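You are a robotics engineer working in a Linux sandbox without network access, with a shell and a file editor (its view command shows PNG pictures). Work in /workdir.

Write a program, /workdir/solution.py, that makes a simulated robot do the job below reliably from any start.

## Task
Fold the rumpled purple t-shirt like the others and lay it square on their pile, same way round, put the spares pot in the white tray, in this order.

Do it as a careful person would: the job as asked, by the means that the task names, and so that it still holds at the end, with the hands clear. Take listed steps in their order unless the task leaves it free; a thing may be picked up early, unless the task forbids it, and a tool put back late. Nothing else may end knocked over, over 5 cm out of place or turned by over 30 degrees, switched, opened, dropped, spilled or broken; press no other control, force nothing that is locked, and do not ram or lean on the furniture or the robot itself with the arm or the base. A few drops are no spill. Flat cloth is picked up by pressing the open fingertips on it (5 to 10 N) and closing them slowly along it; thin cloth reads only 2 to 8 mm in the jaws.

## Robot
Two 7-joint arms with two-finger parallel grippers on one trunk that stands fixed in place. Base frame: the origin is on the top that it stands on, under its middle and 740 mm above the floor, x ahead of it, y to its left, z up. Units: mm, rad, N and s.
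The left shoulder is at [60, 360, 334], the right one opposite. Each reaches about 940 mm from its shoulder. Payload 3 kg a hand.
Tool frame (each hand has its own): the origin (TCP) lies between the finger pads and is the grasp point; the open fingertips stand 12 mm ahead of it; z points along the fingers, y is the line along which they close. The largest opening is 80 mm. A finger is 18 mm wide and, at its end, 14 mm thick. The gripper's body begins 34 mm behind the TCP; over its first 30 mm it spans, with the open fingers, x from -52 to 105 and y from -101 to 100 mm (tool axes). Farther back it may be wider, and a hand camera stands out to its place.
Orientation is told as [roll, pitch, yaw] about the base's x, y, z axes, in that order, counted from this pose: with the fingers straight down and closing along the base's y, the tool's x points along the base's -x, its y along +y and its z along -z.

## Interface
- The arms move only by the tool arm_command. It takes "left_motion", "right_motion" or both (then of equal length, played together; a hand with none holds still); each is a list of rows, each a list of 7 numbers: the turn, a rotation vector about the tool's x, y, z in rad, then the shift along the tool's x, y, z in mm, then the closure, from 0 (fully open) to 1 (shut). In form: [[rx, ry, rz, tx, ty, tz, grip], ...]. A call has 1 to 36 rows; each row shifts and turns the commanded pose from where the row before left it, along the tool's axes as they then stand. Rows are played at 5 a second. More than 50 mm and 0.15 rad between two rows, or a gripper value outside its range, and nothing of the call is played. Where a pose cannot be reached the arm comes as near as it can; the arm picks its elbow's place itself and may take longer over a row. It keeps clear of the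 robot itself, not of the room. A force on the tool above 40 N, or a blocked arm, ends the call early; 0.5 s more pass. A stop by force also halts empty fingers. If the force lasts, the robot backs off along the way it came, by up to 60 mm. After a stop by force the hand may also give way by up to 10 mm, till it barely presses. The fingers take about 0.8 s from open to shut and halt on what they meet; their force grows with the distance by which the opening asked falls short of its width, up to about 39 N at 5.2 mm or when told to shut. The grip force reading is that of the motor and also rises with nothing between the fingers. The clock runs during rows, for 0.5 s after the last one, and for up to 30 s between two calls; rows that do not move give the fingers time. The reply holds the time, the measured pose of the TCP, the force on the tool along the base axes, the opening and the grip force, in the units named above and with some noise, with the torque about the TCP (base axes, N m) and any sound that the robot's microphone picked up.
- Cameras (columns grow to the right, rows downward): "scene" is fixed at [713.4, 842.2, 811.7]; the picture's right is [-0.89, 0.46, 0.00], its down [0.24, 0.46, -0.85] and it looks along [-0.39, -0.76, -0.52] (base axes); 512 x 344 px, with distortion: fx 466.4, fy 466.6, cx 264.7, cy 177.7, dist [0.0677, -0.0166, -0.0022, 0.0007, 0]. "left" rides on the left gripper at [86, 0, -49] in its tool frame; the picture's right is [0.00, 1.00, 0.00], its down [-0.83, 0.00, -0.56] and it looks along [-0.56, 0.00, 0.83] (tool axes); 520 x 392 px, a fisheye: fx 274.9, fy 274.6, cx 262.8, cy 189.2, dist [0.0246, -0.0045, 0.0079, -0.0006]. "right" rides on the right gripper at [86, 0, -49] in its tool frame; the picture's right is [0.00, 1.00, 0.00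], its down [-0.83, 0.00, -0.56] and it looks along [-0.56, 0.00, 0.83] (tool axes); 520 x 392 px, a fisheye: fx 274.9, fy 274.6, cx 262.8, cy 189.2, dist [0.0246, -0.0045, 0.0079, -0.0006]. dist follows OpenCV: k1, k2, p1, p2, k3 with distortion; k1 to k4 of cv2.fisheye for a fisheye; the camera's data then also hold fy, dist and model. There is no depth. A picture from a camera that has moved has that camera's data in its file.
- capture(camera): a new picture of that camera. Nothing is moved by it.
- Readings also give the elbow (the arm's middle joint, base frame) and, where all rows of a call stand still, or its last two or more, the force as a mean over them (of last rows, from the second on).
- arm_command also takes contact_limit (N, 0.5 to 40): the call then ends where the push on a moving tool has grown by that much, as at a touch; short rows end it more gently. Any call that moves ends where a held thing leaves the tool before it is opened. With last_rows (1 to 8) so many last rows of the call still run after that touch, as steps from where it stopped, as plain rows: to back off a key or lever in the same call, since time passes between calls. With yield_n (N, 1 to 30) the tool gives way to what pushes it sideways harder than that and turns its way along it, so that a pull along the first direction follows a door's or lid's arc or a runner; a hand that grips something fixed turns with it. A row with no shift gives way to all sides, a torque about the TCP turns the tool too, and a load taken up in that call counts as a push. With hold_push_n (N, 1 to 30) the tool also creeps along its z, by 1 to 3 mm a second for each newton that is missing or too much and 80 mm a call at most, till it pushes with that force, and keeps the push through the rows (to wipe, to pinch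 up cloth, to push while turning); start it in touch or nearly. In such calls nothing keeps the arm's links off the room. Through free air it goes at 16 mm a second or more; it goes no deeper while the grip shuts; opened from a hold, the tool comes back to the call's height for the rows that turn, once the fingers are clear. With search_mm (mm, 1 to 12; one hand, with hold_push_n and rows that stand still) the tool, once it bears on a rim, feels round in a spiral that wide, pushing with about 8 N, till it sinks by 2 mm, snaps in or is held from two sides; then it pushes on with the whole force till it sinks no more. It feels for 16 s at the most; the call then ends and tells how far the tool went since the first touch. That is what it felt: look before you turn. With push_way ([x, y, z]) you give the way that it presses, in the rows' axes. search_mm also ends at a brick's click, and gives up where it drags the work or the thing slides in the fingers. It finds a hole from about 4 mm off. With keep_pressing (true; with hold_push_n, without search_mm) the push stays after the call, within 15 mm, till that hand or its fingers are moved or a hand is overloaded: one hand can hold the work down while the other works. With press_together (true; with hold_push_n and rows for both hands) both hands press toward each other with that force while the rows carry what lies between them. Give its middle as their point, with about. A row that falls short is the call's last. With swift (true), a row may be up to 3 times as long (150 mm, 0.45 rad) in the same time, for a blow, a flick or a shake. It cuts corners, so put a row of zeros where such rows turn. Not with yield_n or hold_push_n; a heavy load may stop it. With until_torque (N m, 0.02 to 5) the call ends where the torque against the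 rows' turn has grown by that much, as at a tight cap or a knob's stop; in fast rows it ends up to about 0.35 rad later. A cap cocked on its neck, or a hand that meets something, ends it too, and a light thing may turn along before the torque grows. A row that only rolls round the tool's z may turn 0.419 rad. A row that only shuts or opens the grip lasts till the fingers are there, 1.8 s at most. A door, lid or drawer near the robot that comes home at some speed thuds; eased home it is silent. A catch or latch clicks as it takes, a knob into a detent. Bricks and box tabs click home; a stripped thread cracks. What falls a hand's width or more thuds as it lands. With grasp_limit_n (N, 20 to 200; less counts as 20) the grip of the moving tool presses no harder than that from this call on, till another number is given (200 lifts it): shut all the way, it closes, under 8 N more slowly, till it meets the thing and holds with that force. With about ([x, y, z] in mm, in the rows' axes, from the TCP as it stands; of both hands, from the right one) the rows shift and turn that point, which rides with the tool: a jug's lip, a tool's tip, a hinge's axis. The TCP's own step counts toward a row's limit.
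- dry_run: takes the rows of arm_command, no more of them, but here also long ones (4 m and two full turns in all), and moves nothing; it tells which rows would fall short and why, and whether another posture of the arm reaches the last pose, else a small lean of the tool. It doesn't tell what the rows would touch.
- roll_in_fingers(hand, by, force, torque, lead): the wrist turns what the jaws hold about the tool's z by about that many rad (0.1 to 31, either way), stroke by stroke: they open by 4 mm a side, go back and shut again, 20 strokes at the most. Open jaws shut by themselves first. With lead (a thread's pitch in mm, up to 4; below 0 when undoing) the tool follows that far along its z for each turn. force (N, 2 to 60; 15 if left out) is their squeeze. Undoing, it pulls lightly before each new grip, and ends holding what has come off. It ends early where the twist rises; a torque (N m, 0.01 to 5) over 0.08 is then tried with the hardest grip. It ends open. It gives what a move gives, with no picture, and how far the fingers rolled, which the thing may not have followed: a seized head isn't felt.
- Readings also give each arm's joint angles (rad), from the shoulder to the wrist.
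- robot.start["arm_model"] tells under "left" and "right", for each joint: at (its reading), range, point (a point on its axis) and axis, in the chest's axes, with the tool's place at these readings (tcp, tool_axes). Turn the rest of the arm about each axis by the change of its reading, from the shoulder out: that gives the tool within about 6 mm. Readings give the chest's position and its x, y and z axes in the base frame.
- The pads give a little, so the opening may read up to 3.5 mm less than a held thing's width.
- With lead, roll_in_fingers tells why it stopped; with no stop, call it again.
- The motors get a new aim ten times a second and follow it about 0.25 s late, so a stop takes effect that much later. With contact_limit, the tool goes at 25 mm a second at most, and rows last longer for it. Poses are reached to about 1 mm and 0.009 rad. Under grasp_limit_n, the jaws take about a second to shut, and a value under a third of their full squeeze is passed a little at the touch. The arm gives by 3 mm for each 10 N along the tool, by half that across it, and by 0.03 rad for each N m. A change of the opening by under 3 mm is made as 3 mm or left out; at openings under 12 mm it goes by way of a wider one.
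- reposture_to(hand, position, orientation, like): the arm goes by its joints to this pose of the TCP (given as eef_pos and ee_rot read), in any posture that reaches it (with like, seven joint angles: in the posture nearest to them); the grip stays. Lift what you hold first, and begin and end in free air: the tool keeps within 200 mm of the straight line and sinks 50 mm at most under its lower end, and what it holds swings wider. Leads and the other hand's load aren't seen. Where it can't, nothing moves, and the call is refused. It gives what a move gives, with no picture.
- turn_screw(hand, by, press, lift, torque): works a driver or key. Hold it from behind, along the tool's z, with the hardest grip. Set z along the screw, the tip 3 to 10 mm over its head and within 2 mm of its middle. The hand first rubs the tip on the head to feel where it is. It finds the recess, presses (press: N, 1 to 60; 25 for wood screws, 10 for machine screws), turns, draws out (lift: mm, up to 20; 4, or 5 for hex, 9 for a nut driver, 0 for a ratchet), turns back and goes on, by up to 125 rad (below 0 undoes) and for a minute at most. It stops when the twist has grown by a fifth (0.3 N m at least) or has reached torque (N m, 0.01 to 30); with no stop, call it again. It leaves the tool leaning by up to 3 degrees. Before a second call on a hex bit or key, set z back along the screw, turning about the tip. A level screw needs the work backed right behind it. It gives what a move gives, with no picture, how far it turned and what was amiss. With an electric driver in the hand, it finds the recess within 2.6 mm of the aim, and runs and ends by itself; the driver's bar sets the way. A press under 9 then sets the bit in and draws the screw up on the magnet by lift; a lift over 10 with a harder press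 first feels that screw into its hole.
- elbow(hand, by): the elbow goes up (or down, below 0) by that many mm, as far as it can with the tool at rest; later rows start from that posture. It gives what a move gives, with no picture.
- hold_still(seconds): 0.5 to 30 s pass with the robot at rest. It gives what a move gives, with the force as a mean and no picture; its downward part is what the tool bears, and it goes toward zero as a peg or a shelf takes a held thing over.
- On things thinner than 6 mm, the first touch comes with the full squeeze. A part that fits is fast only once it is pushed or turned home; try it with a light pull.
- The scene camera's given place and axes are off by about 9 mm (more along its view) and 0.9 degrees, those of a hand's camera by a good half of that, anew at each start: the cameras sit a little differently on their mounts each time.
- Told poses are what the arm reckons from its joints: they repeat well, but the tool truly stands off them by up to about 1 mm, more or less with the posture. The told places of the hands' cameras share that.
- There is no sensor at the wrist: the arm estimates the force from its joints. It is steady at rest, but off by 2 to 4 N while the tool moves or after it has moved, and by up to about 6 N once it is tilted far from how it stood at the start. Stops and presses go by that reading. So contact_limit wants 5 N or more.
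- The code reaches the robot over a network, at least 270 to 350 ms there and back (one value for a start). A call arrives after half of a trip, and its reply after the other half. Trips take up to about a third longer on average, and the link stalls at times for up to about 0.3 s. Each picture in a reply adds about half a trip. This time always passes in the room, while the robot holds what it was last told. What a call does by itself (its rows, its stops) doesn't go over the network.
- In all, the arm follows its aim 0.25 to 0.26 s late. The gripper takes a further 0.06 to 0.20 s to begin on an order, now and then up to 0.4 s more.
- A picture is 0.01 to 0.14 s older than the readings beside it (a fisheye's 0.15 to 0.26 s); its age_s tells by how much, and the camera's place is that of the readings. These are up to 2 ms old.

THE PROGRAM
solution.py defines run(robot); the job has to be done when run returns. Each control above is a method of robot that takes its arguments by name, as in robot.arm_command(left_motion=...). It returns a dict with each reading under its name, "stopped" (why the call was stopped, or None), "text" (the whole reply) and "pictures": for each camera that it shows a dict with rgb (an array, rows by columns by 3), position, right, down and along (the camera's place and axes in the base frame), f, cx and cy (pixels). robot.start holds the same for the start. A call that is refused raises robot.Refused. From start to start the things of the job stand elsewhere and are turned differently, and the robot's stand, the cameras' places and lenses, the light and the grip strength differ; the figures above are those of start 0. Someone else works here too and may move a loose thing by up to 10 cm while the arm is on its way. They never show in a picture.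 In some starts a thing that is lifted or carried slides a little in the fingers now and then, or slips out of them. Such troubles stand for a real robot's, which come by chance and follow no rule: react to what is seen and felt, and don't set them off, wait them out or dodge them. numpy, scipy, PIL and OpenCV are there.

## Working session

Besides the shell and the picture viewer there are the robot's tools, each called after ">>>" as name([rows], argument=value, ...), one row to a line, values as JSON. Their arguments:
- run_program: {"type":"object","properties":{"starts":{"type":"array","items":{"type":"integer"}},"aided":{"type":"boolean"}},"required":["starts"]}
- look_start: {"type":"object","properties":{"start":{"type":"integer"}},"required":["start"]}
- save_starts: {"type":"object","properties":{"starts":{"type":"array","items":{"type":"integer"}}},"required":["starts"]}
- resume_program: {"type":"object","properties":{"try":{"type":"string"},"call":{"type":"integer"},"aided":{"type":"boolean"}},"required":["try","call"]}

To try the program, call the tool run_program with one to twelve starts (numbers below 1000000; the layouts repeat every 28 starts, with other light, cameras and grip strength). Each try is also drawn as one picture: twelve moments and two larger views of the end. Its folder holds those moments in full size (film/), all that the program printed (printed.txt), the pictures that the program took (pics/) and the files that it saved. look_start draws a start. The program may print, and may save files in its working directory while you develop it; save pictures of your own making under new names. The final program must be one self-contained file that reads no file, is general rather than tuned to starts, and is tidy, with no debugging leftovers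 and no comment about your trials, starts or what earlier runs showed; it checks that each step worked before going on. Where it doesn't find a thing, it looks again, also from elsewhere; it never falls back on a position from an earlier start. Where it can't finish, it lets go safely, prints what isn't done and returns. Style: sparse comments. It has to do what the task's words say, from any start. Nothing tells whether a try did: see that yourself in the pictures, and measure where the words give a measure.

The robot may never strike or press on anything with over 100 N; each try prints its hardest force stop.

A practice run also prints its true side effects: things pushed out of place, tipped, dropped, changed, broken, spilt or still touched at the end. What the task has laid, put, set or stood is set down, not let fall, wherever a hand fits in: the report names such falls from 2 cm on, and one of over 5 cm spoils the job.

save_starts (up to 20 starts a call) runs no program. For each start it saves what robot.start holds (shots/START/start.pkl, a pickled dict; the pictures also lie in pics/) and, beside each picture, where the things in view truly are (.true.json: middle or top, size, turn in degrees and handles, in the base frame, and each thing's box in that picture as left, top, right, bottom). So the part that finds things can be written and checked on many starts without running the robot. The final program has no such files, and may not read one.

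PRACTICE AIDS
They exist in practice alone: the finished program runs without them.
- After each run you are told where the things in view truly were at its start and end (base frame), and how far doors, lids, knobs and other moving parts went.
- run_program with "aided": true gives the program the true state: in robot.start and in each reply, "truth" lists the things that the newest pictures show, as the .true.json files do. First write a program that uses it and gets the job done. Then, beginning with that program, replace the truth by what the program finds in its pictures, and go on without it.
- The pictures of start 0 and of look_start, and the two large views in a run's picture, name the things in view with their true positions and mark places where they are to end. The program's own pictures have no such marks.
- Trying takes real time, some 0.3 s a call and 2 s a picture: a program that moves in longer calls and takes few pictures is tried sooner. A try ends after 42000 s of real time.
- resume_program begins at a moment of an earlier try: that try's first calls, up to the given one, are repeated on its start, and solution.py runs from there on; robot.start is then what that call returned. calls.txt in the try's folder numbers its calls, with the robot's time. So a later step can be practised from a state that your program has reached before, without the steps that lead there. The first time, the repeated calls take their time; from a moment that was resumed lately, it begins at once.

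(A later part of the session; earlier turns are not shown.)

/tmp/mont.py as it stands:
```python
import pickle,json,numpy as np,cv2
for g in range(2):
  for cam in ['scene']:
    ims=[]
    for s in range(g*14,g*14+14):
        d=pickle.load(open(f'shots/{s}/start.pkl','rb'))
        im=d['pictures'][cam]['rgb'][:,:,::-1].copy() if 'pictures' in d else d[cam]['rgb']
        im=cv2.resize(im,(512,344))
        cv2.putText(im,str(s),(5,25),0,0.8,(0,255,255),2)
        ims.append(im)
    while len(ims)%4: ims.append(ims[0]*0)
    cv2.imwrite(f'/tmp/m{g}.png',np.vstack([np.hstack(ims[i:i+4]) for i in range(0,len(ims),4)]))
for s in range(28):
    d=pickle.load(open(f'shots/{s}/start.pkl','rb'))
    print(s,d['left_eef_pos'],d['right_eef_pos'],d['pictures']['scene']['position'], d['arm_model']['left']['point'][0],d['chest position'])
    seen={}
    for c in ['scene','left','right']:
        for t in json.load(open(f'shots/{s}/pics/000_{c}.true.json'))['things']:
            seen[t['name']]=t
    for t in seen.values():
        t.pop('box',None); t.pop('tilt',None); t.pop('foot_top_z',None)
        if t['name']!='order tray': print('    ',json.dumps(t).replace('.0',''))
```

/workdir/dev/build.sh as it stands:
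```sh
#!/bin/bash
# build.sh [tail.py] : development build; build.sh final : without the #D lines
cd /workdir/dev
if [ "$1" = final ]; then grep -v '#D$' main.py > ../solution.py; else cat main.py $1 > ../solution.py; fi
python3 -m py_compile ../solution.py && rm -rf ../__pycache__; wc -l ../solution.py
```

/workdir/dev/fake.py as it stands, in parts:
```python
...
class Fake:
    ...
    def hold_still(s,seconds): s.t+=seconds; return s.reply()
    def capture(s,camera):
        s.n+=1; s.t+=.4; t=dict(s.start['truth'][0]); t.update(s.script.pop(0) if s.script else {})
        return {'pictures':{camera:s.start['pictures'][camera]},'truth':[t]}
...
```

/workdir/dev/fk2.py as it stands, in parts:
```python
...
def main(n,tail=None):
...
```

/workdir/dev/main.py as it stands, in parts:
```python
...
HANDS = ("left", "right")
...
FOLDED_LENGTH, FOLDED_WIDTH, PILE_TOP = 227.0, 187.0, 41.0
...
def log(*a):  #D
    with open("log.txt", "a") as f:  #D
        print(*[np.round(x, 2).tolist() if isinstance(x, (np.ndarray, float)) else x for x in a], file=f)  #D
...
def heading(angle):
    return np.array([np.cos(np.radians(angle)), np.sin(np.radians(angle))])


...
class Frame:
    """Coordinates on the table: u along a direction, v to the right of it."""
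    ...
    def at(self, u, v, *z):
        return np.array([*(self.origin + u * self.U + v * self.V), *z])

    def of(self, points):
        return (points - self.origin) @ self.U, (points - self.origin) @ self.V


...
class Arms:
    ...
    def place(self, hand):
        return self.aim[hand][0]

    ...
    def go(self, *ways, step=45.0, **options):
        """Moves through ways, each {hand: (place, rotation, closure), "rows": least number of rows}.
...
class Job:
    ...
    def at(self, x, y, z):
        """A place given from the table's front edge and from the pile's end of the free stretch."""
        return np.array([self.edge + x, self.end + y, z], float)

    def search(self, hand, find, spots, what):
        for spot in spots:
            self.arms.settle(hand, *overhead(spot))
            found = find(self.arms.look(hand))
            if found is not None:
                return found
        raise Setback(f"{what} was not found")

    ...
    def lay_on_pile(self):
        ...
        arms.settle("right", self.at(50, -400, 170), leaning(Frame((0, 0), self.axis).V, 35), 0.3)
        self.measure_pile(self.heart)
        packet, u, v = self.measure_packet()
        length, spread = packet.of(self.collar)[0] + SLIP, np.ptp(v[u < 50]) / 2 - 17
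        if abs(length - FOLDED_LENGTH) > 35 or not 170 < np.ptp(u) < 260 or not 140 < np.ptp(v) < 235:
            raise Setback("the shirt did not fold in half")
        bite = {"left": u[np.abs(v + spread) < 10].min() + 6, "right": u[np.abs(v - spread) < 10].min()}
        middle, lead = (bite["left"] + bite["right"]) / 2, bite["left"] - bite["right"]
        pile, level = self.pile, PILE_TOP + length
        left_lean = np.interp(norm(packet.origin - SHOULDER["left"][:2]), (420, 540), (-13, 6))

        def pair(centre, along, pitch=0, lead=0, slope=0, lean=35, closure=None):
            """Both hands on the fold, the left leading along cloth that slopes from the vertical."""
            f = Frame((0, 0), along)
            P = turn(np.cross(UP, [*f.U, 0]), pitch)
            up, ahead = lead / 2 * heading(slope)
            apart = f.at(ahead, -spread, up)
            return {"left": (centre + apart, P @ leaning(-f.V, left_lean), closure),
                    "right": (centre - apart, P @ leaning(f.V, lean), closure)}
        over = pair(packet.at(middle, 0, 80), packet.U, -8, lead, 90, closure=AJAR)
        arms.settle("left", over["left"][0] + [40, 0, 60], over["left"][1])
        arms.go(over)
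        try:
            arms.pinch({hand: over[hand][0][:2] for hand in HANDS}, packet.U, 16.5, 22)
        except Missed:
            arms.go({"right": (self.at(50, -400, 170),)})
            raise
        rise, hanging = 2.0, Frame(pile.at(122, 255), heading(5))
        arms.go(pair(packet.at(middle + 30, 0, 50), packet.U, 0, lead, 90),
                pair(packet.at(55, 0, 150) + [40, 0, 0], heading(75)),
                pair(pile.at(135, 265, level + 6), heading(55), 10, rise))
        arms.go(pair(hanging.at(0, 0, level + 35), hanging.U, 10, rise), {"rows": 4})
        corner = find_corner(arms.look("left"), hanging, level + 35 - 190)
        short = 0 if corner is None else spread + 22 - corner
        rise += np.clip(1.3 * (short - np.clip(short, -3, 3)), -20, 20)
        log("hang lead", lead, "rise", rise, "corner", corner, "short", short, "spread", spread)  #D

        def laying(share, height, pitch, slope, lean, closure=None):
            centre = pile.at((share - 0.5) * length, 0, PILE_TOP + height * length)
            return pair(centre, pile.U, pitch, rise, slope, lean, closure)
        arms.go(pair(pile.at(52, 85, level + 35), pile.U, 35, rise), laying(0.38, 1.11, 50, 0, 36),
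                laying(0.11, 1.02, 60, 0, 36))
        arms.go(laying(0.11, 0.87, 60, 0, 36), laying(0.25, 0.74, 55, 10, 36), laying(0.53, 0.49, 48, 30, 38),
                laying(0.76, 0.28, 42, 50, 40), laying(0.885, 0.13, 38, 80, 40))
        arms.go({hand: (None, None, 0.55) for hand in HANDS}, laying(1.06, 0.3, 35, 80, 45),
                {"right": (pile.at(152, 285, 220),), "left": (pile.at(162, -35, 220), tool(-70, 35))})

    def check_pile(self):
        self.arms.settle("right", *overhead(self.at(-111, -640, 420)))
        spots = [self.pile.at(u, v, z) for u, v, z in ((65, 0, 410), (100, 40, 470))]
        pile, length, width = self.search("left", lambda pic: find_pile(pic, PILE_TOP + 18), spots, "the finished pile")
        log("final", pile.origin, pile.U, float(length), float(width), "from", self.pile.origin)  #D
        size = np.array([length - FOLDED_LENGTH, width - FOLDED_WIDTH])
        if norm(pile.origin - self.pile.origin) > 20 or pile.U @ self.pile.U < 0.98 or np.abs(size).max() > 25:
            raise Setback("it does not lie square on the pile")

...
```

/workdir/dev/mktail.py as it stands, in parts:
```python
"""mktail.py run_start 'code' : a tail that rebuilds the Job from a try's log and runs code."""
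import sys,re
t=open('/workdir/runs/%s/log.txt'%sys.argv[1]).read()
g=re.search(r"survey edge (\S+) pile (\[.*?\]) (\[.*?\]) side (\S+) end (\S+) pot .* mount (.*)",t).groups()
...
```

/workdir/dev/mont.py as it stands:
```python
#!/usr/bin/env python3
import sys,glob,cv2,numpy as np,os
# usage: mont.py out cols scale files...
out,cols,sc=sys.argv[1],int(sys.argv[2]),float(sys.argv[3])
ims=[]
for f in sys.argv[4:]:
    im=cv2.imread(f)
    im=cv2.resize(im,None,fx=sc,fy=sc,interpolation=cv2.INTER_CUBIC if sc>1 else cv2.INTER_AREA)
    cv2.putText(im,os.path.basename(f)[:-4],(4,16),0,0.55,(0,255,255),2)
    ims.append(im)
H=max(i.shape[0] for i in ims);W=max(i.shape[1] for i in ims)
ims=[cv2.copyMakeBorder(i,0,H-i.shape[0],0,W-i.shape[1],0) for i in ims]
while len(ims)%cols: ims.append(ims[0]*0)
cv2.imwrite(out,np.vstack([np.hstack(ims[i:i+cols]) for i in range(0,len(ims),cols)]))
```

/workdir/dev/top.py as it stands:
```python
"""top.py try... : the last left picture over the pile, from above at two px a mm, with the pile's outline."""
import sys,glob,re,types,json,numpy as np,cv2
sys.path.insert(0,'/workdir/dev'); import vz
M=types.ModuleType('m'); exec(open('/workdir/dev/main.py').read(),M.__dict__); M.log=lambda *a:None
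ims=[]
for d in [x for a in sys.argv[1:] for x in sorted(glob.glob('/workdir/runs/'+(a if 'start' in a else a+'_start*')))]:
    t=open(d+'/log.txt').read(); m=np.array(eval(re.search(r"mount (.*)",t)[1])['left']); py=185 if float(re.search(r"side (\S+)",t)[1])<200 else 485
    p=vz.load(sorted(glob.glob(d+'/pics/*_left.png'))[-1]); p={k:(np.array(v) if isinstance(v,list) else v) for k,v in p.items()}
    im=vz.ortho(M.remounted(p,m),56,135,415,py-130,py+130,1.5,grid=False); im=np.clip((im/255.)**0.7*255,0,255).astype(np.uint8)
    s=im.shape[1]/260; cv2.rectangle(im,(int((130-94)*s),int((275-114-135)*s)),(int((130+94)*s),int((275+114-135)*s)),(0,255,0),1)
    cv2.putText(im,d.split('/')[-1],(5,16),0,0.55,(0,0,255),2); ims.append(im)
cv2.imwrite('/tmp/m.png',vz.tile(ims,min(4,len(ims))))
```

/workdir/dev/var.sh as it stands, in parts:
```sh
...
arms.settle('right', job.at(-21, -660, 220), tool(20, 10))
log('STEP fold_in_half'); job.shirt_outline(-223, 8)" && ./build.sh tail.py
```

```bash
cd /workdir/dev; cat > laytail.py <<'E'
"""laytail.py run_start [peek] [old=>new ...] : a tail that runs lay_on_pile from after the pinch, then check_pile."""
import sys,re,subprocess,textwrap
run=sys.argv[1]; t=open('/workdir/runs/%s/log.txt'%run).read(); s=open('main.py').read()
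body=s[s.index("        pile, level = self.pile, PILE_TOP + length"):s.index("    def check_pile")]
body=body[:body.index("        over = pair(")]+body[body.index("        rise, hanging ="):]
for a in sys.argv[2:]:
    if '=>' in a:
        o,n=a.split('=>'); assert o in body,o; body=body.replace(o,n)
g=re.search(r"packet (\[.*?\]) length (\S+)",t); h=re.search(r"hang lead (\S+) .* spread (\S+)",t)
head=f"self = job; packet = Frame({g[1]}, job.axis); length, lead, spread = {g[2]}, {h[1]}, {h[2]}; middle = packet.of((arms.place('left') + arms.place('right'))[:2] / 2)[0] - 21\n"
if 'peek' in sys.argv:
    head+='''plain = arms.go
def slow(*ways, **k):
    for w in ways:
        plain(w, **k) if len(w) > 1 else robot.hold_still(seconds=4)
        r = robot.capture(camera="scene"); T = [t for t in r["truth"] if t["name"] == "purple t-shirt"]
        if T:
            c = np.array(T[0]["own_corners"]); log("   GAP", r["clock"], arms.place("left")[2], "hem", norm((c[0] - c[1])[:2]), "tips", norm((c[2] - c[3])[:2]), c)
arms.go = slow
'''
code=head+textwrap.dedent(body)+("arms.go = plain\n" if 'peek' in sys.argv else "")+"log('STEP check_pile'); job.check_pile()"
subprocess.run(['python3','mktail.py',run,code]); subprocess.run(['./build.sh','tail.py'])
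E
python3 laytail.py 047_start61 peek
```

```text
1105 ../solution.py
```

>>> resume_program(try="047_start61", call=73, aided=true)

```text
start 61: the program ran to its end; ended at 208 s after 2 calls; force stops 0; side effects: order tee is still touched; picture: runs/049_start61/film.png
truly, at the start (base frame, mm): purple t-shirt middle [270.0, 14.0, 22.0], its own corners (two of the hem, then the upper outer ends) [[309.0, 54.0, 3.0], [268.0, 7.0, 2.0], [217.0, 60.0, 1.0], [352.0, -78.0, 1.0]], the middle of its top edge [239.0, -35.0, 2.0], 22% lying open; spares pot middle [168.0, -218.0, 17.0], turned 78.0 degrees; order tray top [343.0, -257.0, 4.0], turned 10.0 degrees; white tray middle [343.0, -257.0, 11.0], turned 10.0 degrees
truly, at the end (base frame, mm): purple t-shirt middle [364.0, 254.0, 16.0], its own corners (two of the hem, then the upper outer ends) [[404.0, 354.0, 15.0], [334.0, 369.0, 15.0], [421.0, 276.0, 5.0], [293.0, 291.0, 14.0]], the middle of its top edge [375.0, 355.0, 2.0], 22% lying open; spares pot middle [168.0, -218.0, 17.0], turned 78.0 degrees; order tray top [343.0, -257.0, 4.0], turned 10.0 degrees; folded purple t-shirt middle [265.0, 481.0, 10.0], turned 89.0 degrees; folded purple t-shirt middle [275.0, 485.0, 31.0], turned 91.0 degrees; white tray middle [343.0, -257.0, 11.0], turned 10.0 degrees
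```

```bash
cd /workdir; d=$(ls -d runs/*_start61 | tail -1); echo $d; grep -E "GAP|TEXT|Error|final|hang" $d/log.txt | cut -c1-210; python3 - <<E
import cv2,glob,numpy as np
F=sorted(glob.glob('$d/pics/*_scene.png'))
ims=[cv2.imread(f) for f in F[-15:]]
while len(ims)%4: ims.append(ims[0]*0)
cv2.imwrite('/tmp/m.png',np.vstack([np.hstack(ims[i:i+4]) for i in range(0,len(ims),4)]))
E
```

```text
runs/049_start61
    c = np.array(T[0]["own_corners"]); log("   GAP", r["clock"], arms.place("left")[2], "hem", norm((c[0] - c[1])[:2]), "tips", norm((c[2] - c[3])[:2]), c)
KeyError: 'clock'
```

View /tmp/m.png

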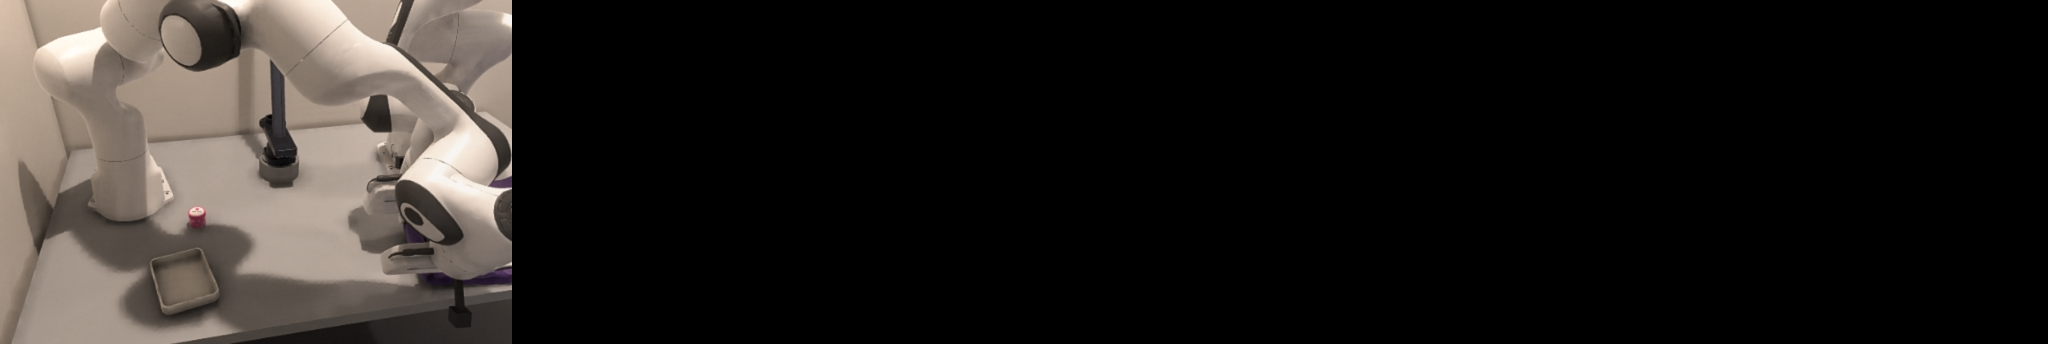

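```bash
cd /workdir/dev; sed -i 's/r\["clock"\]/arms.reply["clock"]/; s/robot.capture(camera="scene")/robot.capture(camera="left")/' laytail.py; python3 laytail.py 047_start61 peek
```

```text
1105 ../solution.py
```

>>> resume_program(try="047_start61", call=73, aided=true)

```text
start 61: the program ran to its end; ended at 256 s after 38 calls; force stops 0; side effects: none; picture: runs/050_start61/film.png
truly, at the start (base frame, mm): purple t-shirt middle [270.0, 14.0, 22.0], its own corners (two of the hem, then the upper outer ends) [[309.0, 54.0, 3.0], [268.0, 7.0, 2.0], [217.0, 60.0, 1.0], [352.0, -78.0, 1.0]], the middle of its top edge [239.0, -35.0, 2.0], 22% lying open; spares pot middle [168.0, -218.0, 17.0], turned 78.0 degrees; order tray top [343.0, -257.0, 4.0], turned 10.0 degrees; white tray middle [343.0, -257.0, 11.0], turned 10.0 degrees
truly, at the end (base frame, mm): purple t-shirt middle [271.0, 484.0, 56.0], its own corners (two of the hem, then the upper outer ends) [[189.0, 398.0, 43.0], [190.0, 546.0, 43.0], [221.0, 447.0, 66.0], [188.0, 485.0, 43.0]], the middle of its top edge [159.0, 487.0, 41.0], 29% lying open; spares pot middle [168.0, -218.0, 17.0], turned 78.0 degrees; order tray top [343.0, -257.0, 4.0], turned 10.0 degrees; folded purple t-shirt middle [275.0, 485.0, 31.0], turned 91.0 degrees; white tray middle [343.0, -257.0, 11.0], turned 10.0 degrees; folded purple t-shirt middle [265.0, 481.0, 10.0], turned 89.0 degrees
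```

```bash
cd /workdir; d=$(ls -d runs/*_start61 | tail -1); echo $d; grep -E "GAP|TEXT|Error|final|hang" $d/log.txt | cut -c1-210; python3 dev/mont.py /tmp/m.png 5 0.8 $(ls $d/pics/*_left.png | tail -17 | head -15)
```

```text
runs/050_start61
   GAP 207.5 45.0 hem 71.59 tips 128.88 [[404.0, 354.0, 15.0], [334.0, 369.0, 15.0], [421.0, 276.0, 5.0], [293.0, 291.0, 14.0]]
   GAP 209.6 150.0 hem 66.85 tips 125.59 [[429.0, 294.0, 9.0], [367.0, 319.0, 10.0], [446.0, 219.0, 18.0], [328.0, 262.0, 37.0]]
   GAP 211.8 279.01 hem 114.63 tips 109.79 [[469.0, 197.0, 71.0], [385.0, 275.0, 80.0], [442.0, 193.0, 132.0], [369.0, 275.0, 132.0]]
   GAP 215.2 308.01 hem 139.0 tips 88.2 [[422.0, 156.0, 97.0], [423.0, 295.0, 107.0], [403.0, 194.0, 158.0], [409.0, 282.0, 132.0]]
   GAP 215.2 308.01 hem 139.03 tips 88.28 [[422.0, 156.0, 97.0], [425.0, 295.0, 108.0], [403.0, 195.0, 158.0], [410.0, 283.0, 133.0]]
hang lead 12.57 rise 3.4 corner 88.34 short 4.08 spread 70.42
   GAP 224.2 308.71 hem 142.13 tips 67.45 [[331.0, 319.0, 96.0], [337.0, 461.0, 109.0], [314.0, 357.0, 163.0], [332.0, 422.0, 123.0]]
   GAP 226.2 299.12 hem 139.13 tips 61.68 [[244.0, 404.0, 88.0], [250.0, 543.0, 102.0], [225.0, 439.0, 156.0], [246.0, 497.0, 115.0]]
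   GAP 227.9 278.33 hem 136.37 tips 50.96 [[183.0, 402.0, 70.0], [193.0, 538.0, 85.0], [163.0, 438.0, 137.0], [177.0, 487.0, 95.0]]
   GAP 230.3 243.68 hem 142.79 tips 42.58 [[186.0, 398.0, 43.0], [171.0, 540.0, 50.0], [159.0, 444.0, 100.0], [166.0, 486.0, 58.0]]
   GAP 232.0 213.62 hem 140.6 tips 40.31 [[183.0, 399.0, 42.0], [170.0, 539.0, 43.0], [172.0, 446.0, 73.0], [167.0, 486.0, 43.0]]
   GAP 234.7 155.67 hem 144.89 tips 43.42 [[183.0, 399.0, 42.0], [167.0, 543.0, 41.0], [178.0, 444.0, 65.0], [167.0, 486.0, 43.0]]
   GAP 236.5 106.78 hem 145.58 tips 48.83 [[187.0, 400.0, 43.0], [174.0, 545.0, 43.0], [201.0, 447.0, 68.0], [173.0, 487.0, 44.0]]
   GAP 239.1 71.7 hem 148.0 tips 50.33 [[189.0, 398.0, 43.0], [190.0, 546.0, 43.0], [222.0, 447.0, 66.0], [189.0, 485.0, 44.0]]
   GAP 241.8 71.7 hem 148.0 tips 50.33 [[189.0, 398.0, 43.0], [190.0, 546.0, 43.0], [221.0, 447.0, 65.0], [188.0, 485.0, 43.0]]
   GAP 244.1 110.6 hem 148.0 tips 50.33 [[189.0, 398.0, 43.0], [190.0, 546.0, 43.0], [221.0, 447.0, 66.0], [188.0, 485.0, 43.0]]
   GAP 246.6 220.0 hem 148.0 tips 50.33 [[189.0, 398.0, 43.0], [190.0, 546.0, 43.0], [221.0, 447.0, 66.0], [188.0, 485.0, 43.0]]
final [270.5, 478.0] [1.0, 0.0] 231.0 224.0 from [278.51, 483.97]
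```

View /tmp/m.png

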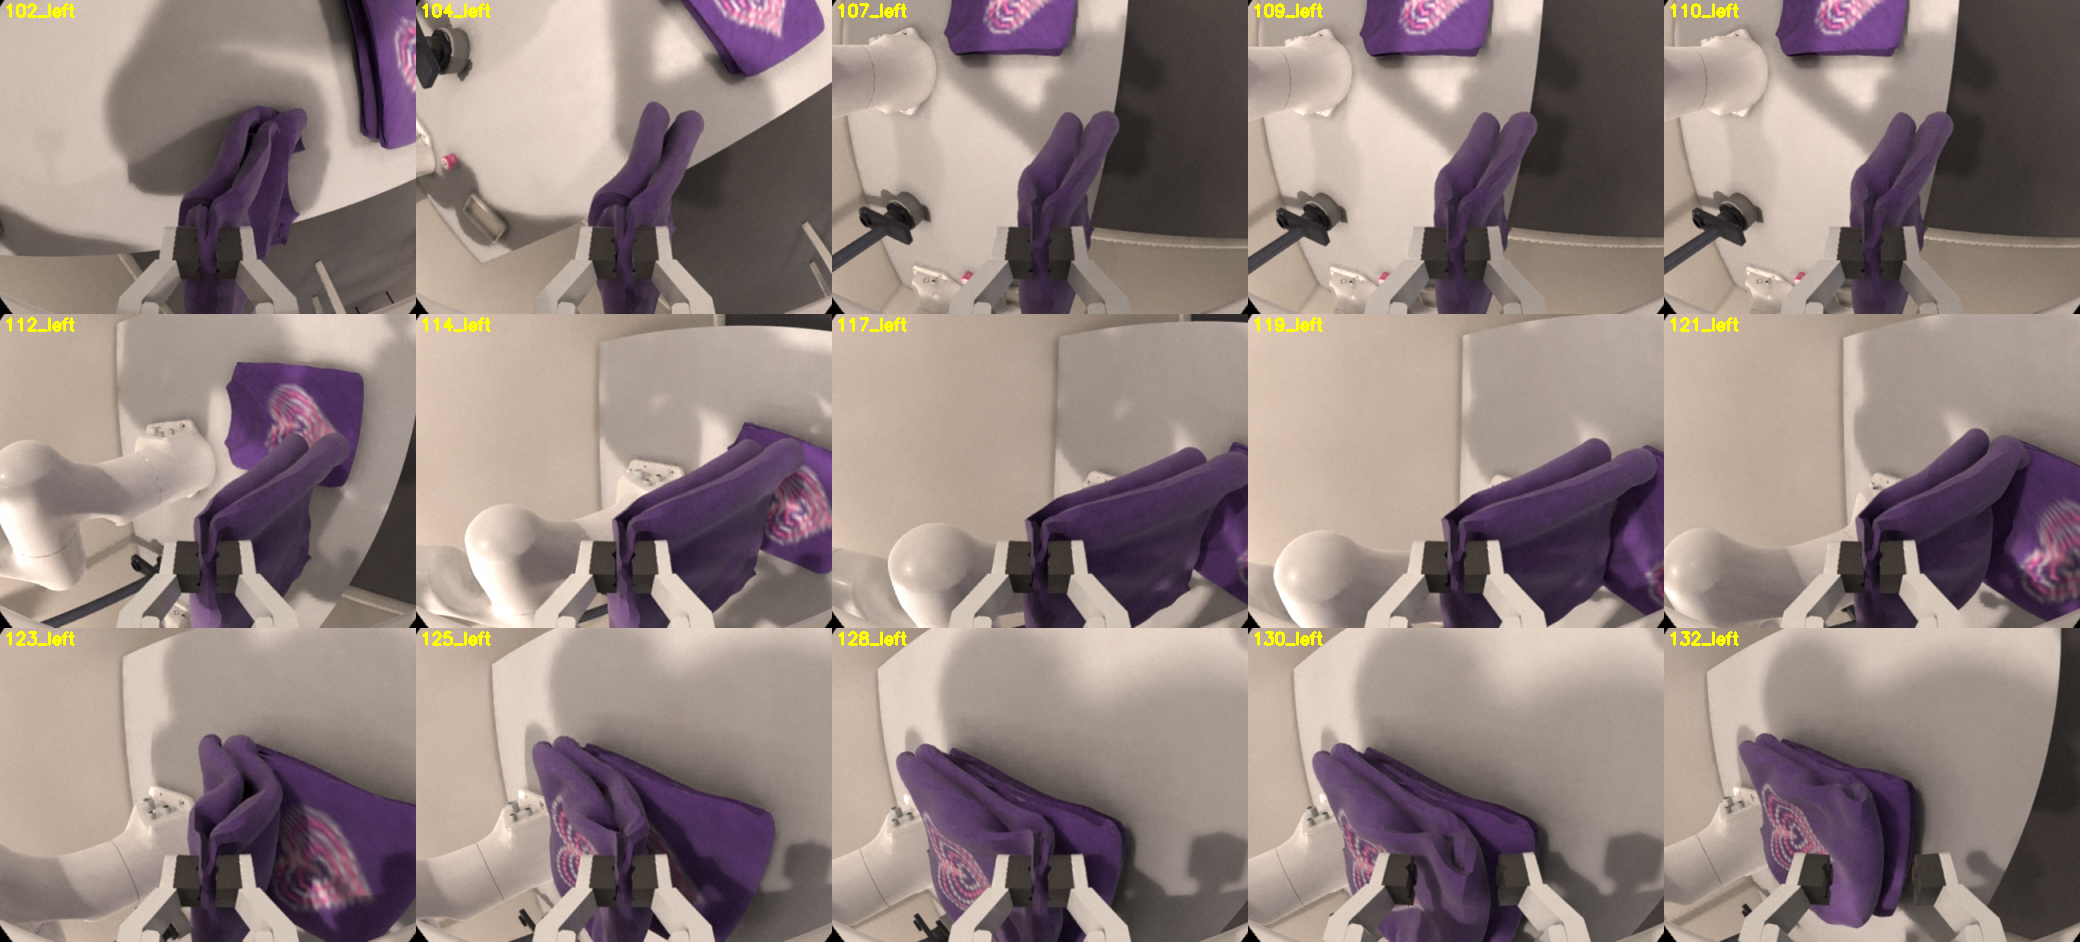

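```bash
cd /workdir/dev; grep -h "^hang lead" ../runs/04[017]_*/log.txt | cut -c1-90; cp main.py main_047.py; python3 - <<'E'
s=open('main.py').read()
a=s.index("        rise, hanging = 2.0"); b=s.index("        arms.go({hand: (None, None, 0.55) for hand in HANDS}, laying(1.06")
s=s[:a]+'''        rise = 2.0
        log("hang lead", lead, "rise", rise, "spread", spread)  #D

        def laying(share, height, pitch, slope, lean, closure=None):
            centre = pile.at((share - 0.5) * length, 0, PILE_TOP + height * length)
            return pair(centre, pile.U, pitch, rise, slope, lean, closure)
        arms.go(pair(packet.at(middle + 30, 0, 50), packet.U, 0, lead, 90),
                pair(packet.at(55, 0, 150) + [40, 0, 0], heading(75)),
                pair(pile.at(135, 265, level + 6), heading(55), 10, rise),
                pair(pile.at(52, 85, level + 35), pile.U, 35, rise), laying(0.38, 1.11, 50, 0, 36),
                laying(0.11, 1.02, 60, 0, 36),
                laying(0.11, 0.87, 60, 0, 36), laying(0.25, 0.74, 55, 10, 36), laying(0.53, 0.49, 48, 30, 38),
                laying(0.76, 0.28, 42, 50, 40), laying(0.885, 0.13, 38, 80, 40))
'''+s[b:]
open('main.py','w').write(s)
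E
sed -i 's/body.index("        rise, hanging =")/body.index("        rise = ")/; s/hang lead (\\S+) .\* spread/hang lead (\\S+) .*spread/' laytail.py; python3 laytail.py 047_start61; sed -n 1,40p fk3.py
```

```text
hang lead -2.53 rise 18.08 corner 78.45 short 15.37 spread 71.82
hang lead 8.58 rise 2.0 corner 93.84 short -2.53 spread 69.31
hang lead 11.52 rise 0.14 corner 97.01 short -4.43 spread 70.58
hang lead 11.39 rise 2.0 corner 95.19 short -0.16 spread 73.03
hang lead 7.76 rise 2.0 corner 91.15 short -2.22 spread 66.93
hang lead 3.42 rise -5.52 corner 95.43 short -8.79 spread 64.64
hang lead 3.48 rise 9.63 corner 83.66 short 8.87 spread 70.52
hang lead 3.07 rise 2.0 corner 90.25 short 0.84 spread 69.1
hang lead -0.75 rise 2.0 corner 90.15 short 2.58 spread 70.73
hang lead 8.49 rise 2.0 corner 89.39 short 1.81 spread 69.2
hang lead -3.74 rise 5.72 corner 89.63 short 5.86 spread 73.49
hang lead 12.57 rise 2.0 corner 90.06 short 2.37 spread 70.42
hang lead 5.14 rise 2.0 corner 95.84 short -0.5 spread 73.34
hang lead -1.2 rise 2.0 corner 93.49 short -0.53 spread 70.96
hang lead 3.34 rise 4.73 corner 85.77 short 5.1 spread 68.87
hang lead 5.34 rise 2.0 corner 91.93 short -1.0 spread 68.93
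hang lead -0.76 rise 2.0 corner 91.64 short 1.37 spread 71.01
1088 ../solution.py
"""Kinematic replay with stubbed perception; prints the worst clearances for each step."""
import sys,os,types,warnings,inspect,glob,re,collections; warnings.simplefilter('ignore')
from fake import *
from fk2 import pic
import cv2
os.chdir('/tmp')
SRC=open('/workdir/dev/main.py').read().replace('packet.of(self.collar)[0] + SLIP,','np.random.uniform(220,238),')
def module():
    M=types.ModuleType('m'); exec(SRC,M.__dict__); M.log=lambda *a:None; return M
def outlines():
    if os.path.exists('/tmp/outl.pkl'): return pickle.load(open('/tmp/outl.pkl','rb'))
    M=module(); O=collections.defaultdict(list)
    for r in sorted(glob.glob('/workdir/runs/0[2-9]?_*/log.txt')):
        t=open(r).read()
        if 'STEP fold_far_side' not in t or not t.count('look left') or r<"/workdir/runs/040" or "survey edge" not in t: continue
        m=np.array(eval(re.search(r"mount (.*)",t)[1])['left']); e,end=map(float,re.search(r"survey edge (\S+) .* end (\S+)",t).groups())
        F=sorted(glob.glob(r[:-7]+'pics/*_left.png'))[1:]; step=None; k=0
        for l in t.split('\n'):
            if l.startswith('STEP'): step=l[5:]
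            if 'look left' in l:
                p=pic(F[k][14:]); k+=1
                if step in('take_sleeve','fold_far_side','fold_in_half','lay_on_pile') and p['position'][2]>400 and p['position'][1]<end-50:
                    O[step].append(M.find_shirt(M.remounted(p,m),end+(-15 if step=="lay_on_pile" else 15),8)-[e,end])
    if not O['lay_on_pile']: O['lay_on_pile'].append(M.find_shirt(pic('018_start3/pics/054_left'),385,12)-[471,388])
    pickle.dump(dict(O),open('/tmp/outl.pkl','wb')); return O
class Rob(Fake):
    def note(s):
        for k,v in s.margins().items():
            kk=(s.step,':'.join(k.split(':')[:(1 if k.startswith('arms') else 2)]))
            if v<s.worst.get(kk,(1e9,))[0]: s.worst[kk]=(v,k,s.n)
    def arm_command(s,left_motion=None,right_motion=None,**kw):
        mo={h:m for h,m in(('left',left_motion),('right',right_motion)) if m}; s.n+=1
        for i in range(len(list(mo.values())[0])):
            for h,m in mo.items():
                p,R=s.cmd[h]; r=np.array(m[i]); s.cmd[h]=p+R@r[3:6],R@Rot.from_rotvec(r[:3]).as_matrix(); s.g[h]=r[6]
                assert np.linalg.norm(r[3:6])<=50 and np.linalg.norm(r[:3])<=.15,(h,i,r)
                s.q[h]=ik(h,p+R@r[3:6]/2,R@Rot.from_rotvec(r[:3]/2).as_matrix(),s.q[h],3)[0]
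                s.q[h],e,er=ik(h,*s.cmd[h],s.q[h],15)
                if e>3 or er>.02:
                    kk=(s.step,h[0]+':reach'); s.worst[kk]=min(s.worst.get(kk,(0,)),(-max(e,er*100),h[0]+':reach',s.n))
```

>>> resume_program(try="047_start61", call=73, aided=true)

```text
start 61: the program ran to its end; ended at 225 s after 7 calls; force stops 0; side effects: none; picture: runs/051_start61/film.png
truly, at the start (base frame, mm): purple t-shirt middle [270.0, 14.0, 22.0], its own corners (two of the hem, then the upper outer ends) [[309.0, 54.0, 3.0], [268.0, 7.0, 2.0], [217.0, 60.0, 1.0], [352.0, -78.0, 1.0]], the middle of its top edge [239.0, -35.0, 2.0], 22% lying open; spares pot middle [168.0, -218.0, 17.0], turned 78.0 degrees; order tray top [343.0, -257.0, 4.0], turned 10.0 degrees; white tray middle [343.0, -257.0, 11.0], turned 10.0 degrees
truly, at the end (base frame, mm): purple t-shirt middle [271.0, 486.0, 54.0], its own corners (two of the hem, then the upper outer ends) [[180.0, 392.0, 42.0], [176.0, 552.0, 44.0], [223.0, 449.0, 63.0], [185.0, 501.0, 47.0]], the middle of its top edge [161.0, 493.0, 38.0], 29% lying open; spares pot middle [168.0, -218.0, 17.0], turned 78.0 degrees; order tray top [343.0, -257.0, 4.0], turned 10.0 degrees; folded purple t-shirt middle [280.0, 485.0, 31.0], turned 92.0 degrees; folded purple t-shirt middle [270.0, 481.0, 10.0], turned 89.0 degrees; white tray middle [343.0, -257.0, 11.0], turned 10.0 degrees
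```

```bash
cd /workdir; d=$(ls -d runs/*_start61 | tail -1); echo $d; cut -c1-170 $d/log.txt | tail -n +2; python3 dev/top.py 047_start61 050_start61 ${d#runs/}
```

```text
runs/051_start61
hang lead 12.57 rise 2.0 spread 70.42
  l n=30 t=212.9 [364.3, 560.1, 65.7] off [-1.25, 2.17, -5.5] w 6.4 F [-3.2, -0.3, 0.1] q [0.1, 0.4, -0.5, 2.5, -0.3, 0.9, -1.7]
  r n=30 t=212.9 [367.4, 416.7, 65.3] off [-1.81, -0.42, -5.56] w 4.2 F [0.1, 0.0, 1.8] q [1.0, 1.3, 0.2, 0.9, 1.0, 0.9, -0.9]
  l n=9 t=216.0 [437.8, 525.0, 219.6] off [-1.18, -0.42, -0.4] w 35.6 F [-1.4, 1.1, -2.7] q [0.2, 0.1, -0.5, 2.2, -0.1, 1.4, -1.5]
  r n=9 t=216.0 [439.7, 204.8, 220.2] off [-2.08, -0.47, 0.2] w 36.1 F [1.4, 0.4, -0.6] q [0.7, 0.5, 0.2, 1.8, 1.2, 1.0, -1.3]
STEP check_pile
  r settle t=219.1 [403.1, -268.5, 331.8] q [0.2, -0.2, -0.0, 2.3, 0.1, 1.7, 0.2] dev 0.0 None
  r n=1 t=220.3 [403.2, -268.2, 331.6] off [0.3, -0.17, 0.31] w 48.2 F [1.4, 1.9, -0.3] q [0.2, -0.2, 0.0, 2.3, 0.1, 1.7, 0.2]
  l settle t=223.1 [387.7, 486.6, 321.1] q [-0.2, -0.2, -0.0, 2.3, -0.2, 1.6, -0.2] dev 0.04 None
  l n=1 t=224.4 [387.8, 486.6, 321.0] off [0.45, 0.03, -0.29] w 47.6 F [-2.3, 1.3, -3.4] q [-0.2, -0.2, -0.0, 2.3, -0.2, 1.6, -0.2]
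   look left [([[180.0, 392.0, 42.0], [176.0, 552.0, 44.0], [223.0, 449.0, 63.0], [185.0, 501.0, 47.0]], [161.0, 493.0, 38.0], [[366.0, 408.0, 52.0], [375.0, 571.0, 70.0]
   skew 0.28 -0.03
final [273.96, 484.27] [1.0, 0.03] 234.42 219.24 from [278.51, 483.97]
Traceback (most recent call last):
  File "solution.py", line 1085, in run
    log('STEP check_pile'); job.check_pile()
                            ~~~~~~~~~~~~~~^^
  File "solution.py", line 913, in check_pile
    raise Setback("it does not lie square on the pile")
<run_path>.Setback: it does not lie square on the pile
```

View /tmp/m.png

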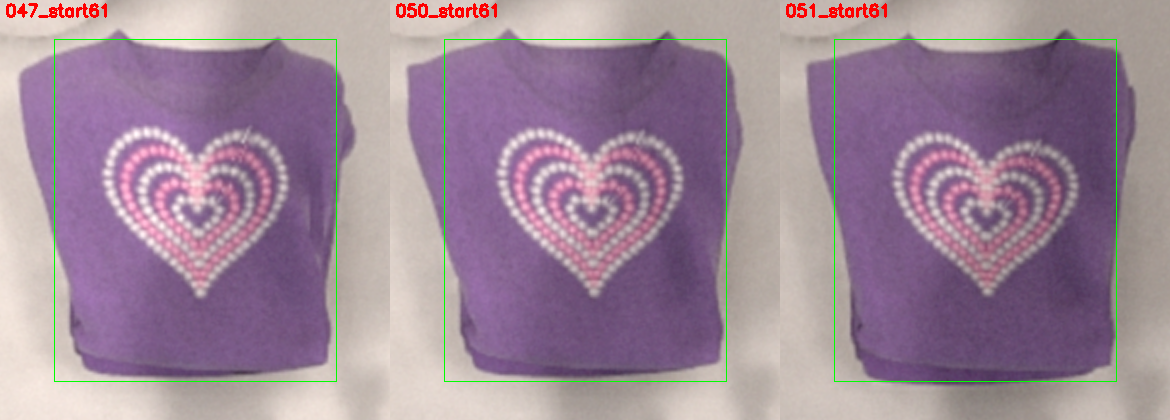

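```bash
cd /workdir/dev; cp main_047.py main.py; cat > sub.py <<'E'
"""sub.py run_start 'code' [old=>new ...] : solution.py = main.py with substitutions, plus a tail."""
import sys,subprocess
subprocess.run(['python3','mktail.py',sys.argv[1],sys.argv[2]]); s=open('main.py').read()
for a in sys.argv[3:]:
    o,n=a.split('=>'); assert s.count(o)>=1,o; s=s.replace(o,n)
compile(s,'s','exec'); open('../solution.py','w').write(s+open('tail.py').read())
E
python3 sub.py 047_start61 "job.lay_on_pile(); log('STEP check_pile'); job.check_pile()" "/ 2 - 17=>/ 2 - 36" "spread + 22 - corner=>spread + 41 - corner" "lean=35, closure=None=>lean=40, closure=None" "(-13, 6))=>(-9, 10))"; grep -n "" ../runs/047_start61/calls.txt | sed -n 62,64p
```

```text
62:62 178.4 s arm_command
63:63 181.1 s arm_command
64:64 187.0 s reposture_to
```

>>> resume_program(try="047_start61", call=63, aided=true)

```text
start 61: the program ran to its end; ended at 236 s after 21 calls; force stops 0; side effects: none; picture: runs/052_start61/film.png
truly, at the start (base frame, mm): purple t-shirt middle [270.0, 14.0, 22.0], its own corners (two of the hem, then the upper outer ends) [[309.0, 54.0, 3.0], [268.0, 7.0, 2.0], [217.0, 60.0, 1.0], [352.0, -78.0, 1.0]], the middle of its top edge [239.0, -35.0, 2.0], 22% lying open; spares pot middle [168.0, -218.0, 17.0], turned 78.0 degrees; order tray top [343.0, -257.0, 4.0], turned 10.0 degrees; white tray middle [343.0, -257.0, 11.0], turned 10.0 degrees
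truly, at the end (base frame, mm): purple t-shirt middle [279.0, 491.0, 56.0], its own corners (two of the hem, then the upper outer ends) [[195.0, 451.0, 50.0], [196.0, 542.0, 51.0], [244.0, 435.0, 74.0], [209.0, 539.0, 59.0]], the middle of its top edge [164.0, 504.0, 43.0], 26% lying open; spares pot middle [168.0, -218.0, 17.0], turned 78.0 degrees; order tray top [343.0, -257.0, 4.0], turned 10.0 degrees; folded purple t-shirt middle [275.0, 485.0, 31.0], turned 91.0 degrees; white tray middle [343.0, -257.0, 11.0], turned 10.0 degrees; folded purple t-shirt middle [265.0, 481.0, 10.0], turned 89.0 degrees
```

```bash
cd /workdir; d=$(ls -d runs/*_start61 | tail -1); echo $d; cut -c1-190 $d/log.txt | tail -n +8 | head -32; python3 dev/top.py 047_start61 ${d#runs/}
```

```text
runs/052_start61
   pile [293.35, 482.37] (array([278.7, 483.2]), 221, 182)
  l settle t=197.9 [402.5, 211.9, 341.4] q [0.3, -0.2, -0.0, 2.2, 0.2, 1.7, 0.3] dev 0.01 None
   look left [([[403.0, 350.0, 16.0], [333.0, 364.0, 14.0], [422.0, 273.0, 5.0], [293.0, 285.0, 13.0]], [374.0, 351.0, 2.0], [[457.0, 344.0, 13.0], [295.0, 359.0, 20.0], [277.0, 170.0, 21.0]
packet [359.3, 151.71] length 231.01 extent -0.49 216.02 sides [(-87, 87), (-88, 87), (-88, 85), (-91, 84), (-93, 82), (-92, 81)]
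  l settle t=200.9 [349.3, 170.1, 140.1] q [0.5, -0.1, 0.1, 2.8, -0.1, 0.7, 0.6] dev 0.08 None
  l n=5 t=203.5 [309.3, 169.7, 79.9] off [-0.12, 0.01, -0.1] w 47.9 F [-0.3, 1.6, -0.8] q [0.5, 0.0, 0.1, 2.9, -0.1, 0.5, 0.6]
  r n=5 t=203.5 [410.8, 146.7, 80.4] off [0.34, 0.14, 0.4] w 49.6 F [0.9, -0.5, 0.1] q [0.6, 0.8, 0.2, 1.6, 0.5, 1.2, -2.6]
  l n=12 t=206.8 [313.4, 189.1, 20.3] off [1.77, -2.47, 3.8] w 8.4 F [-1.4, -3.4, 11.2] q [0.6, 0.3, -0.0, 2.8, -0.2, 0.3, 0.7]
  r n=12 t=206.8 [414.6, 167.8, 20.9] off [1.93, -0.65, 4.4] w 8.7 F [-1.5, -3.5, 10.0] q [0.6, 0.9, 0.2, 1.5, 0.5, 1.1, -2.6]
  l n=9 t=210.3 [381.5, 253.8, 278.5] off [-0.37, -0.27, -0.51] w 7.8 F [-3.0, -1.6, -2.2] q [0.3, -0.5, -0.0, 2.6, 0.1, 1.2, -0.4]
  r n=9 t=210.3 [466.1, 194.9, 276.4] off [-0.02, -0.18, -0.61] w 7.0 F [1.0, -1.5, 0.1] q [0.7, 0.7, 0.1, 1.3, 0.6, 1.5, -1.8]
  l n=11 t=213.3 [406.1, 284.8, 307.5] off [-0.02, -0.48, -0.51] w 7.6 F [-1.5, -0.7, -2.8] q [0.4, -0.4, -0.1, 2.5, -0.1, 1.3, -1.2]
  r n=11 t=213.3 [414.8, 182.4, 305.7] off [-0.29, -0.42, -0.31] w 7.0 F [1.8, 1.0, 0.1] q [0.8, 0.2, 0.1, 2.0, 0.9, 0.7, -1.3]
   look left [([[419.0, 197.0, 102.0], [425.0, 303.0, 111.0], [402.0, 189.0, 174.0], [414.0, 304.0, 161.0]], [387.0, 249.0, 94.0], [[455.0, 172.0, 150.0], [464.0, 327.0, 138.0], [377.0, 300.
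hang lead 12.89 rise 6.79 corner 85.74 short 6.68 spread 51.42
  l n=10 t=216.9 [186.2, 530.8, 280.0] off [-0.23, -0.95, -0.03] w 7.6 F [-2.8, -1.3, -2.9] q [0.0, -0.5, -0.5, 2.7, -0.6, 1.9, -1.7]
  r n=10 t=216.9 [190.5, 428.6, 274.4] off [-0.04, -0.39, 1.16] w 6.7 F [1.5, 0.3, -0.9] q [1.0, 0.8, 0.4, 1.3, 1.1, 1.0, -0.7]
  l n=8 t=219.6 [369.0, 538.6, 70.7] off [0.34, -0.44, -0.92] w 7.6 F [-3.5, 0.6, -1.2] q [0.1, 0.3, -0.4, 2.5, -0.3, 1.0, -1.7]
  r n=8 t=219.6 [366.1, 435.8, 70.6] off [0.01, -0.21, 0.16] w 6.7 F [0.3, -0.2, -0.3] q [1.0, 1.4, 0.2, 0.6, 0.9, 0.9, -0.8]
  l n=9 t=227.2 [439.0, 524.8, 219.5] off [0.02, -0.62, -0.5] w 36.4 F [-3.4, 1.1, -3.2] q [0.1, 0.1, -0.4, 2.2, -0.2, 1.4, -1.5]
  r n=9 t=227.2 [441.1, 204.5, 220.1] off [-0.68, -0.77, 0.1] w 35.8 F [1.1, 1.2, 0.2] q [0.6, 0.5, 0.2, 1.8, 1.1, 0.9, -1.3]
STEP check_pile
  r settle t=230.3 [402.8, -268.4, 331.1] q [0.2, -0.2, 0.0, 2.3, 0.1, 1.7, 0.2] dev 0.02 None
  r n=1 t=231.6 [403.0, -268.0, 331.0] off [0.1, 0.03, -0.29] w 47.6 F [0.8, 1.1, -0.1] q [0.2, -0.2, 0.0, 2.3, 0.1, 1.7, 0.2]
  l settle t=234.3 [387.2, 486.9, 321.8] q [-0.3, -0.2, -0.0, 2.3, -0.2, 1.6, -0.2] dev 0.02 None
  l n=1 t=235.6 [387.3, 486.9, 321.6] off [-0.05, 0.33, 0.31] w 48.4 F [-2.3, 0.3, -3.4] q [-0.3, -0.2, -0.0, 2.3, -0.2, 1.6, -0.2]
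   look left [([[195.0, 451.0, 50.0], [196.0, 542.0, 51.0], [244.0, 435.0, 74.0], [209.0, 539.0, 59.0]], [164.0, 504.0, 43.0], [[382.0, 565.0, 72.0], [163.0, 559.0, 44.0], [161.0, 404.0, 51.
   skew 0.31 -0.06
final [272.13, 489.79] [1.0, -0.05] 230.76 195.39 from [278.51, 483.97]
```

View /tmp/m.png

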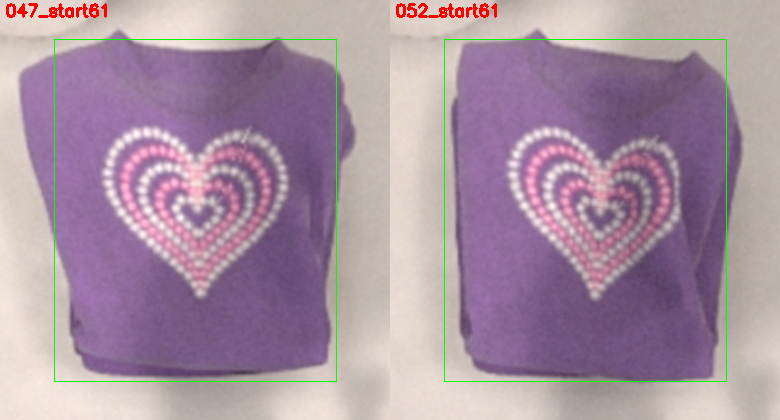

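```bash
cd /workdir/dev; python3 sub.py 047_start61 "job.lay_on_pile(); log('STEP check_pile'); job.check_pile()" "/ 2 - 17=>/ 2 - 28" "rise, hanging = 2.0=>rise, hanging = 0.0" "rise += np.clip(1.3=>rise += np.clip(0" "spread + 22 - corner=>spread + 33 - corner" "lean=35, closure=None=>lean=38, closure=None" "(-13, 6))=>(-11, 8))"
```

```text
(no output)
```

>>> resume_program(try="047_start61", call=63, aided=true)

```text
start 61: the program ran to its end; ended at 235 s after 21 calls; force stops 0; side effects: none; picture: runs/053_start61/film.png
truly, at the start (base frame, mm): purple t-shirt middle [270.0, 14.0, 22.0], its own corners (two of the hem, then the upper outer ends) [[309.0, 54.0, 3.0], [268.0, 7.0, 2.0], [217.0, 60.0, 1.0], [352.0, -78.0, 1.0]], the middle of its top edge [239.0, -35.0, 2.0], 22% lying open; spares pot middle [168.0, -218.0, 17.0], turned 78.0 degrees; order tray top [343.0, -257.0, 4.0], turned 10.0 degrees; white tray middle [343.0, -257.0, 11.0], turned 10.0 degrees
truly, at the end (base frame, mm): purple t-shirt middle [280.0, 488.0, 56.0], its own corners (two of the hem, then the upper outer ends) [[195.0, 461.0, 45.0], [199.0, 534.0, 47.0], [244.0, 434.0, 70.0], [226.0, 541.0, 59.0]], the middle of its top edge [169.0, 492.0, 43.0], 26% lying open; spares pot middle [168.0, -218.0, 17.0], turned 78.0 degrees; order tray top [343.0, -257.0, 4.0], turned 10.0 degrees; folded purple t-shirt middle [275.0, 485.0, 31.0], turned 91.0 degrees; white tray middle [343.0, -257.0, 11.0], turned 10.0 degrees; folded purple t-shirt middle [265.0, 481.0, 10.0], turned 89.0 degrees
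```

```bash
cd /workdir/dev; for n in 58 77 59; do echo $n; sed -n '/STEP lay_on_pile/,+1p' ../runs/047_start$n/log.txt | cut -c1-40; grep -B2 -A1 reposture ../runs/047_start$n/calls.txt | tr '\n' ';' | cut -c700-1200; done; python3 sub.py 047_start61 "job.lay_on_pile(); log('STEP check_pile'); job.check_pile()" "/ 2 - 17=>/ 2 - 36" "rise, hanging = 2.0=>rise, hanging = 0.0" "rise += np.clip(1.3=>rise += np.clip(0" "spread + 22 - corner=>spread + 41 - corner" "lean=35, closure=None=>lean=40, closure=None" "(-13, 6))=>(-9, 10))"
```

```text
58
STEP lay_on_pile
  r settle t=178.7 [518.5, -21.5, 169.5]
194.9 s arm_command;--;78 210.1 s arm_command;79 213.9 s arm_command;80 216.9 s reposture_to;81 218.1 s arm_command;82 220.8 s reposture_to;83 223.0 s arm_command;84 223.3 s capture;85 224.8 s arm_command;86 225.9 s reposture_to;87 227.1 s arm_command;88 228.5 s reposture_to;89 229.8 s reposture_to;90 230.1 s capture;91 231.9 s reposture_to;92 232.2 s capture;93 234.0 s reposture_to;94 234.3 s capture;95 235.5 s dry_run;96 238.0 s reposture_to;97 239.6 s arm_command;--;106 257.9 s arm_command;107
77
STEP lay_on_pile
  r settle t=177.6 [519.8, -19.1, 170.2]
193.2 s arm_command;--;78 208.8 s arm_command;79 211.9 s arm_command;80 215.0 s reposture_to;81 216.2 s arm_command;82 218.9 s reposture_to;83 220.2 s arm_command;84 220.5 s capture;85 222.1 s arm_command;86 223.2 s reposture_to;87 224.4 s arm_command;88 225.7 s reposture_to;89 226.9 s reposture_to;90 227.3 s capture;91 229.1 s reposture_to;92 229.4 s capture;93 231.1 s reposture_to;94 231.4 s capture;95 232.7 s dry_run;96 234.9 s reposture_to;97 236.3 s arm_command;--;100 238.4 s capture;101 240
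59
STEP lay_on_pile
  r settle t=172.9 [521.5, -27.1, 169.5]
188.6 s arm_command;--;78 203.6 s arm_command;79 206.6 s arm_command;80 209.6 s reposture_to;81 210.8 s arm_command;82 213.5 s reposture_to;83 214.8 s arm_command;84 215.1 s capture;85 216.4 s reposture_to;86 216.7 s capture;87 218.5 s reposture_to;88 218.8 s capture;89 220.8 s reposture_to;90 221.1 s capture;91 222.3 s dry_run;92 225.6 s reposture_to;93 227.0 s arm_command;--;102 244.7 s arm_command;103 246.7 s arm_command;104 248.9 s reposture_to;105 249.2 s capture;106 251.1 s reposture_to;107
```

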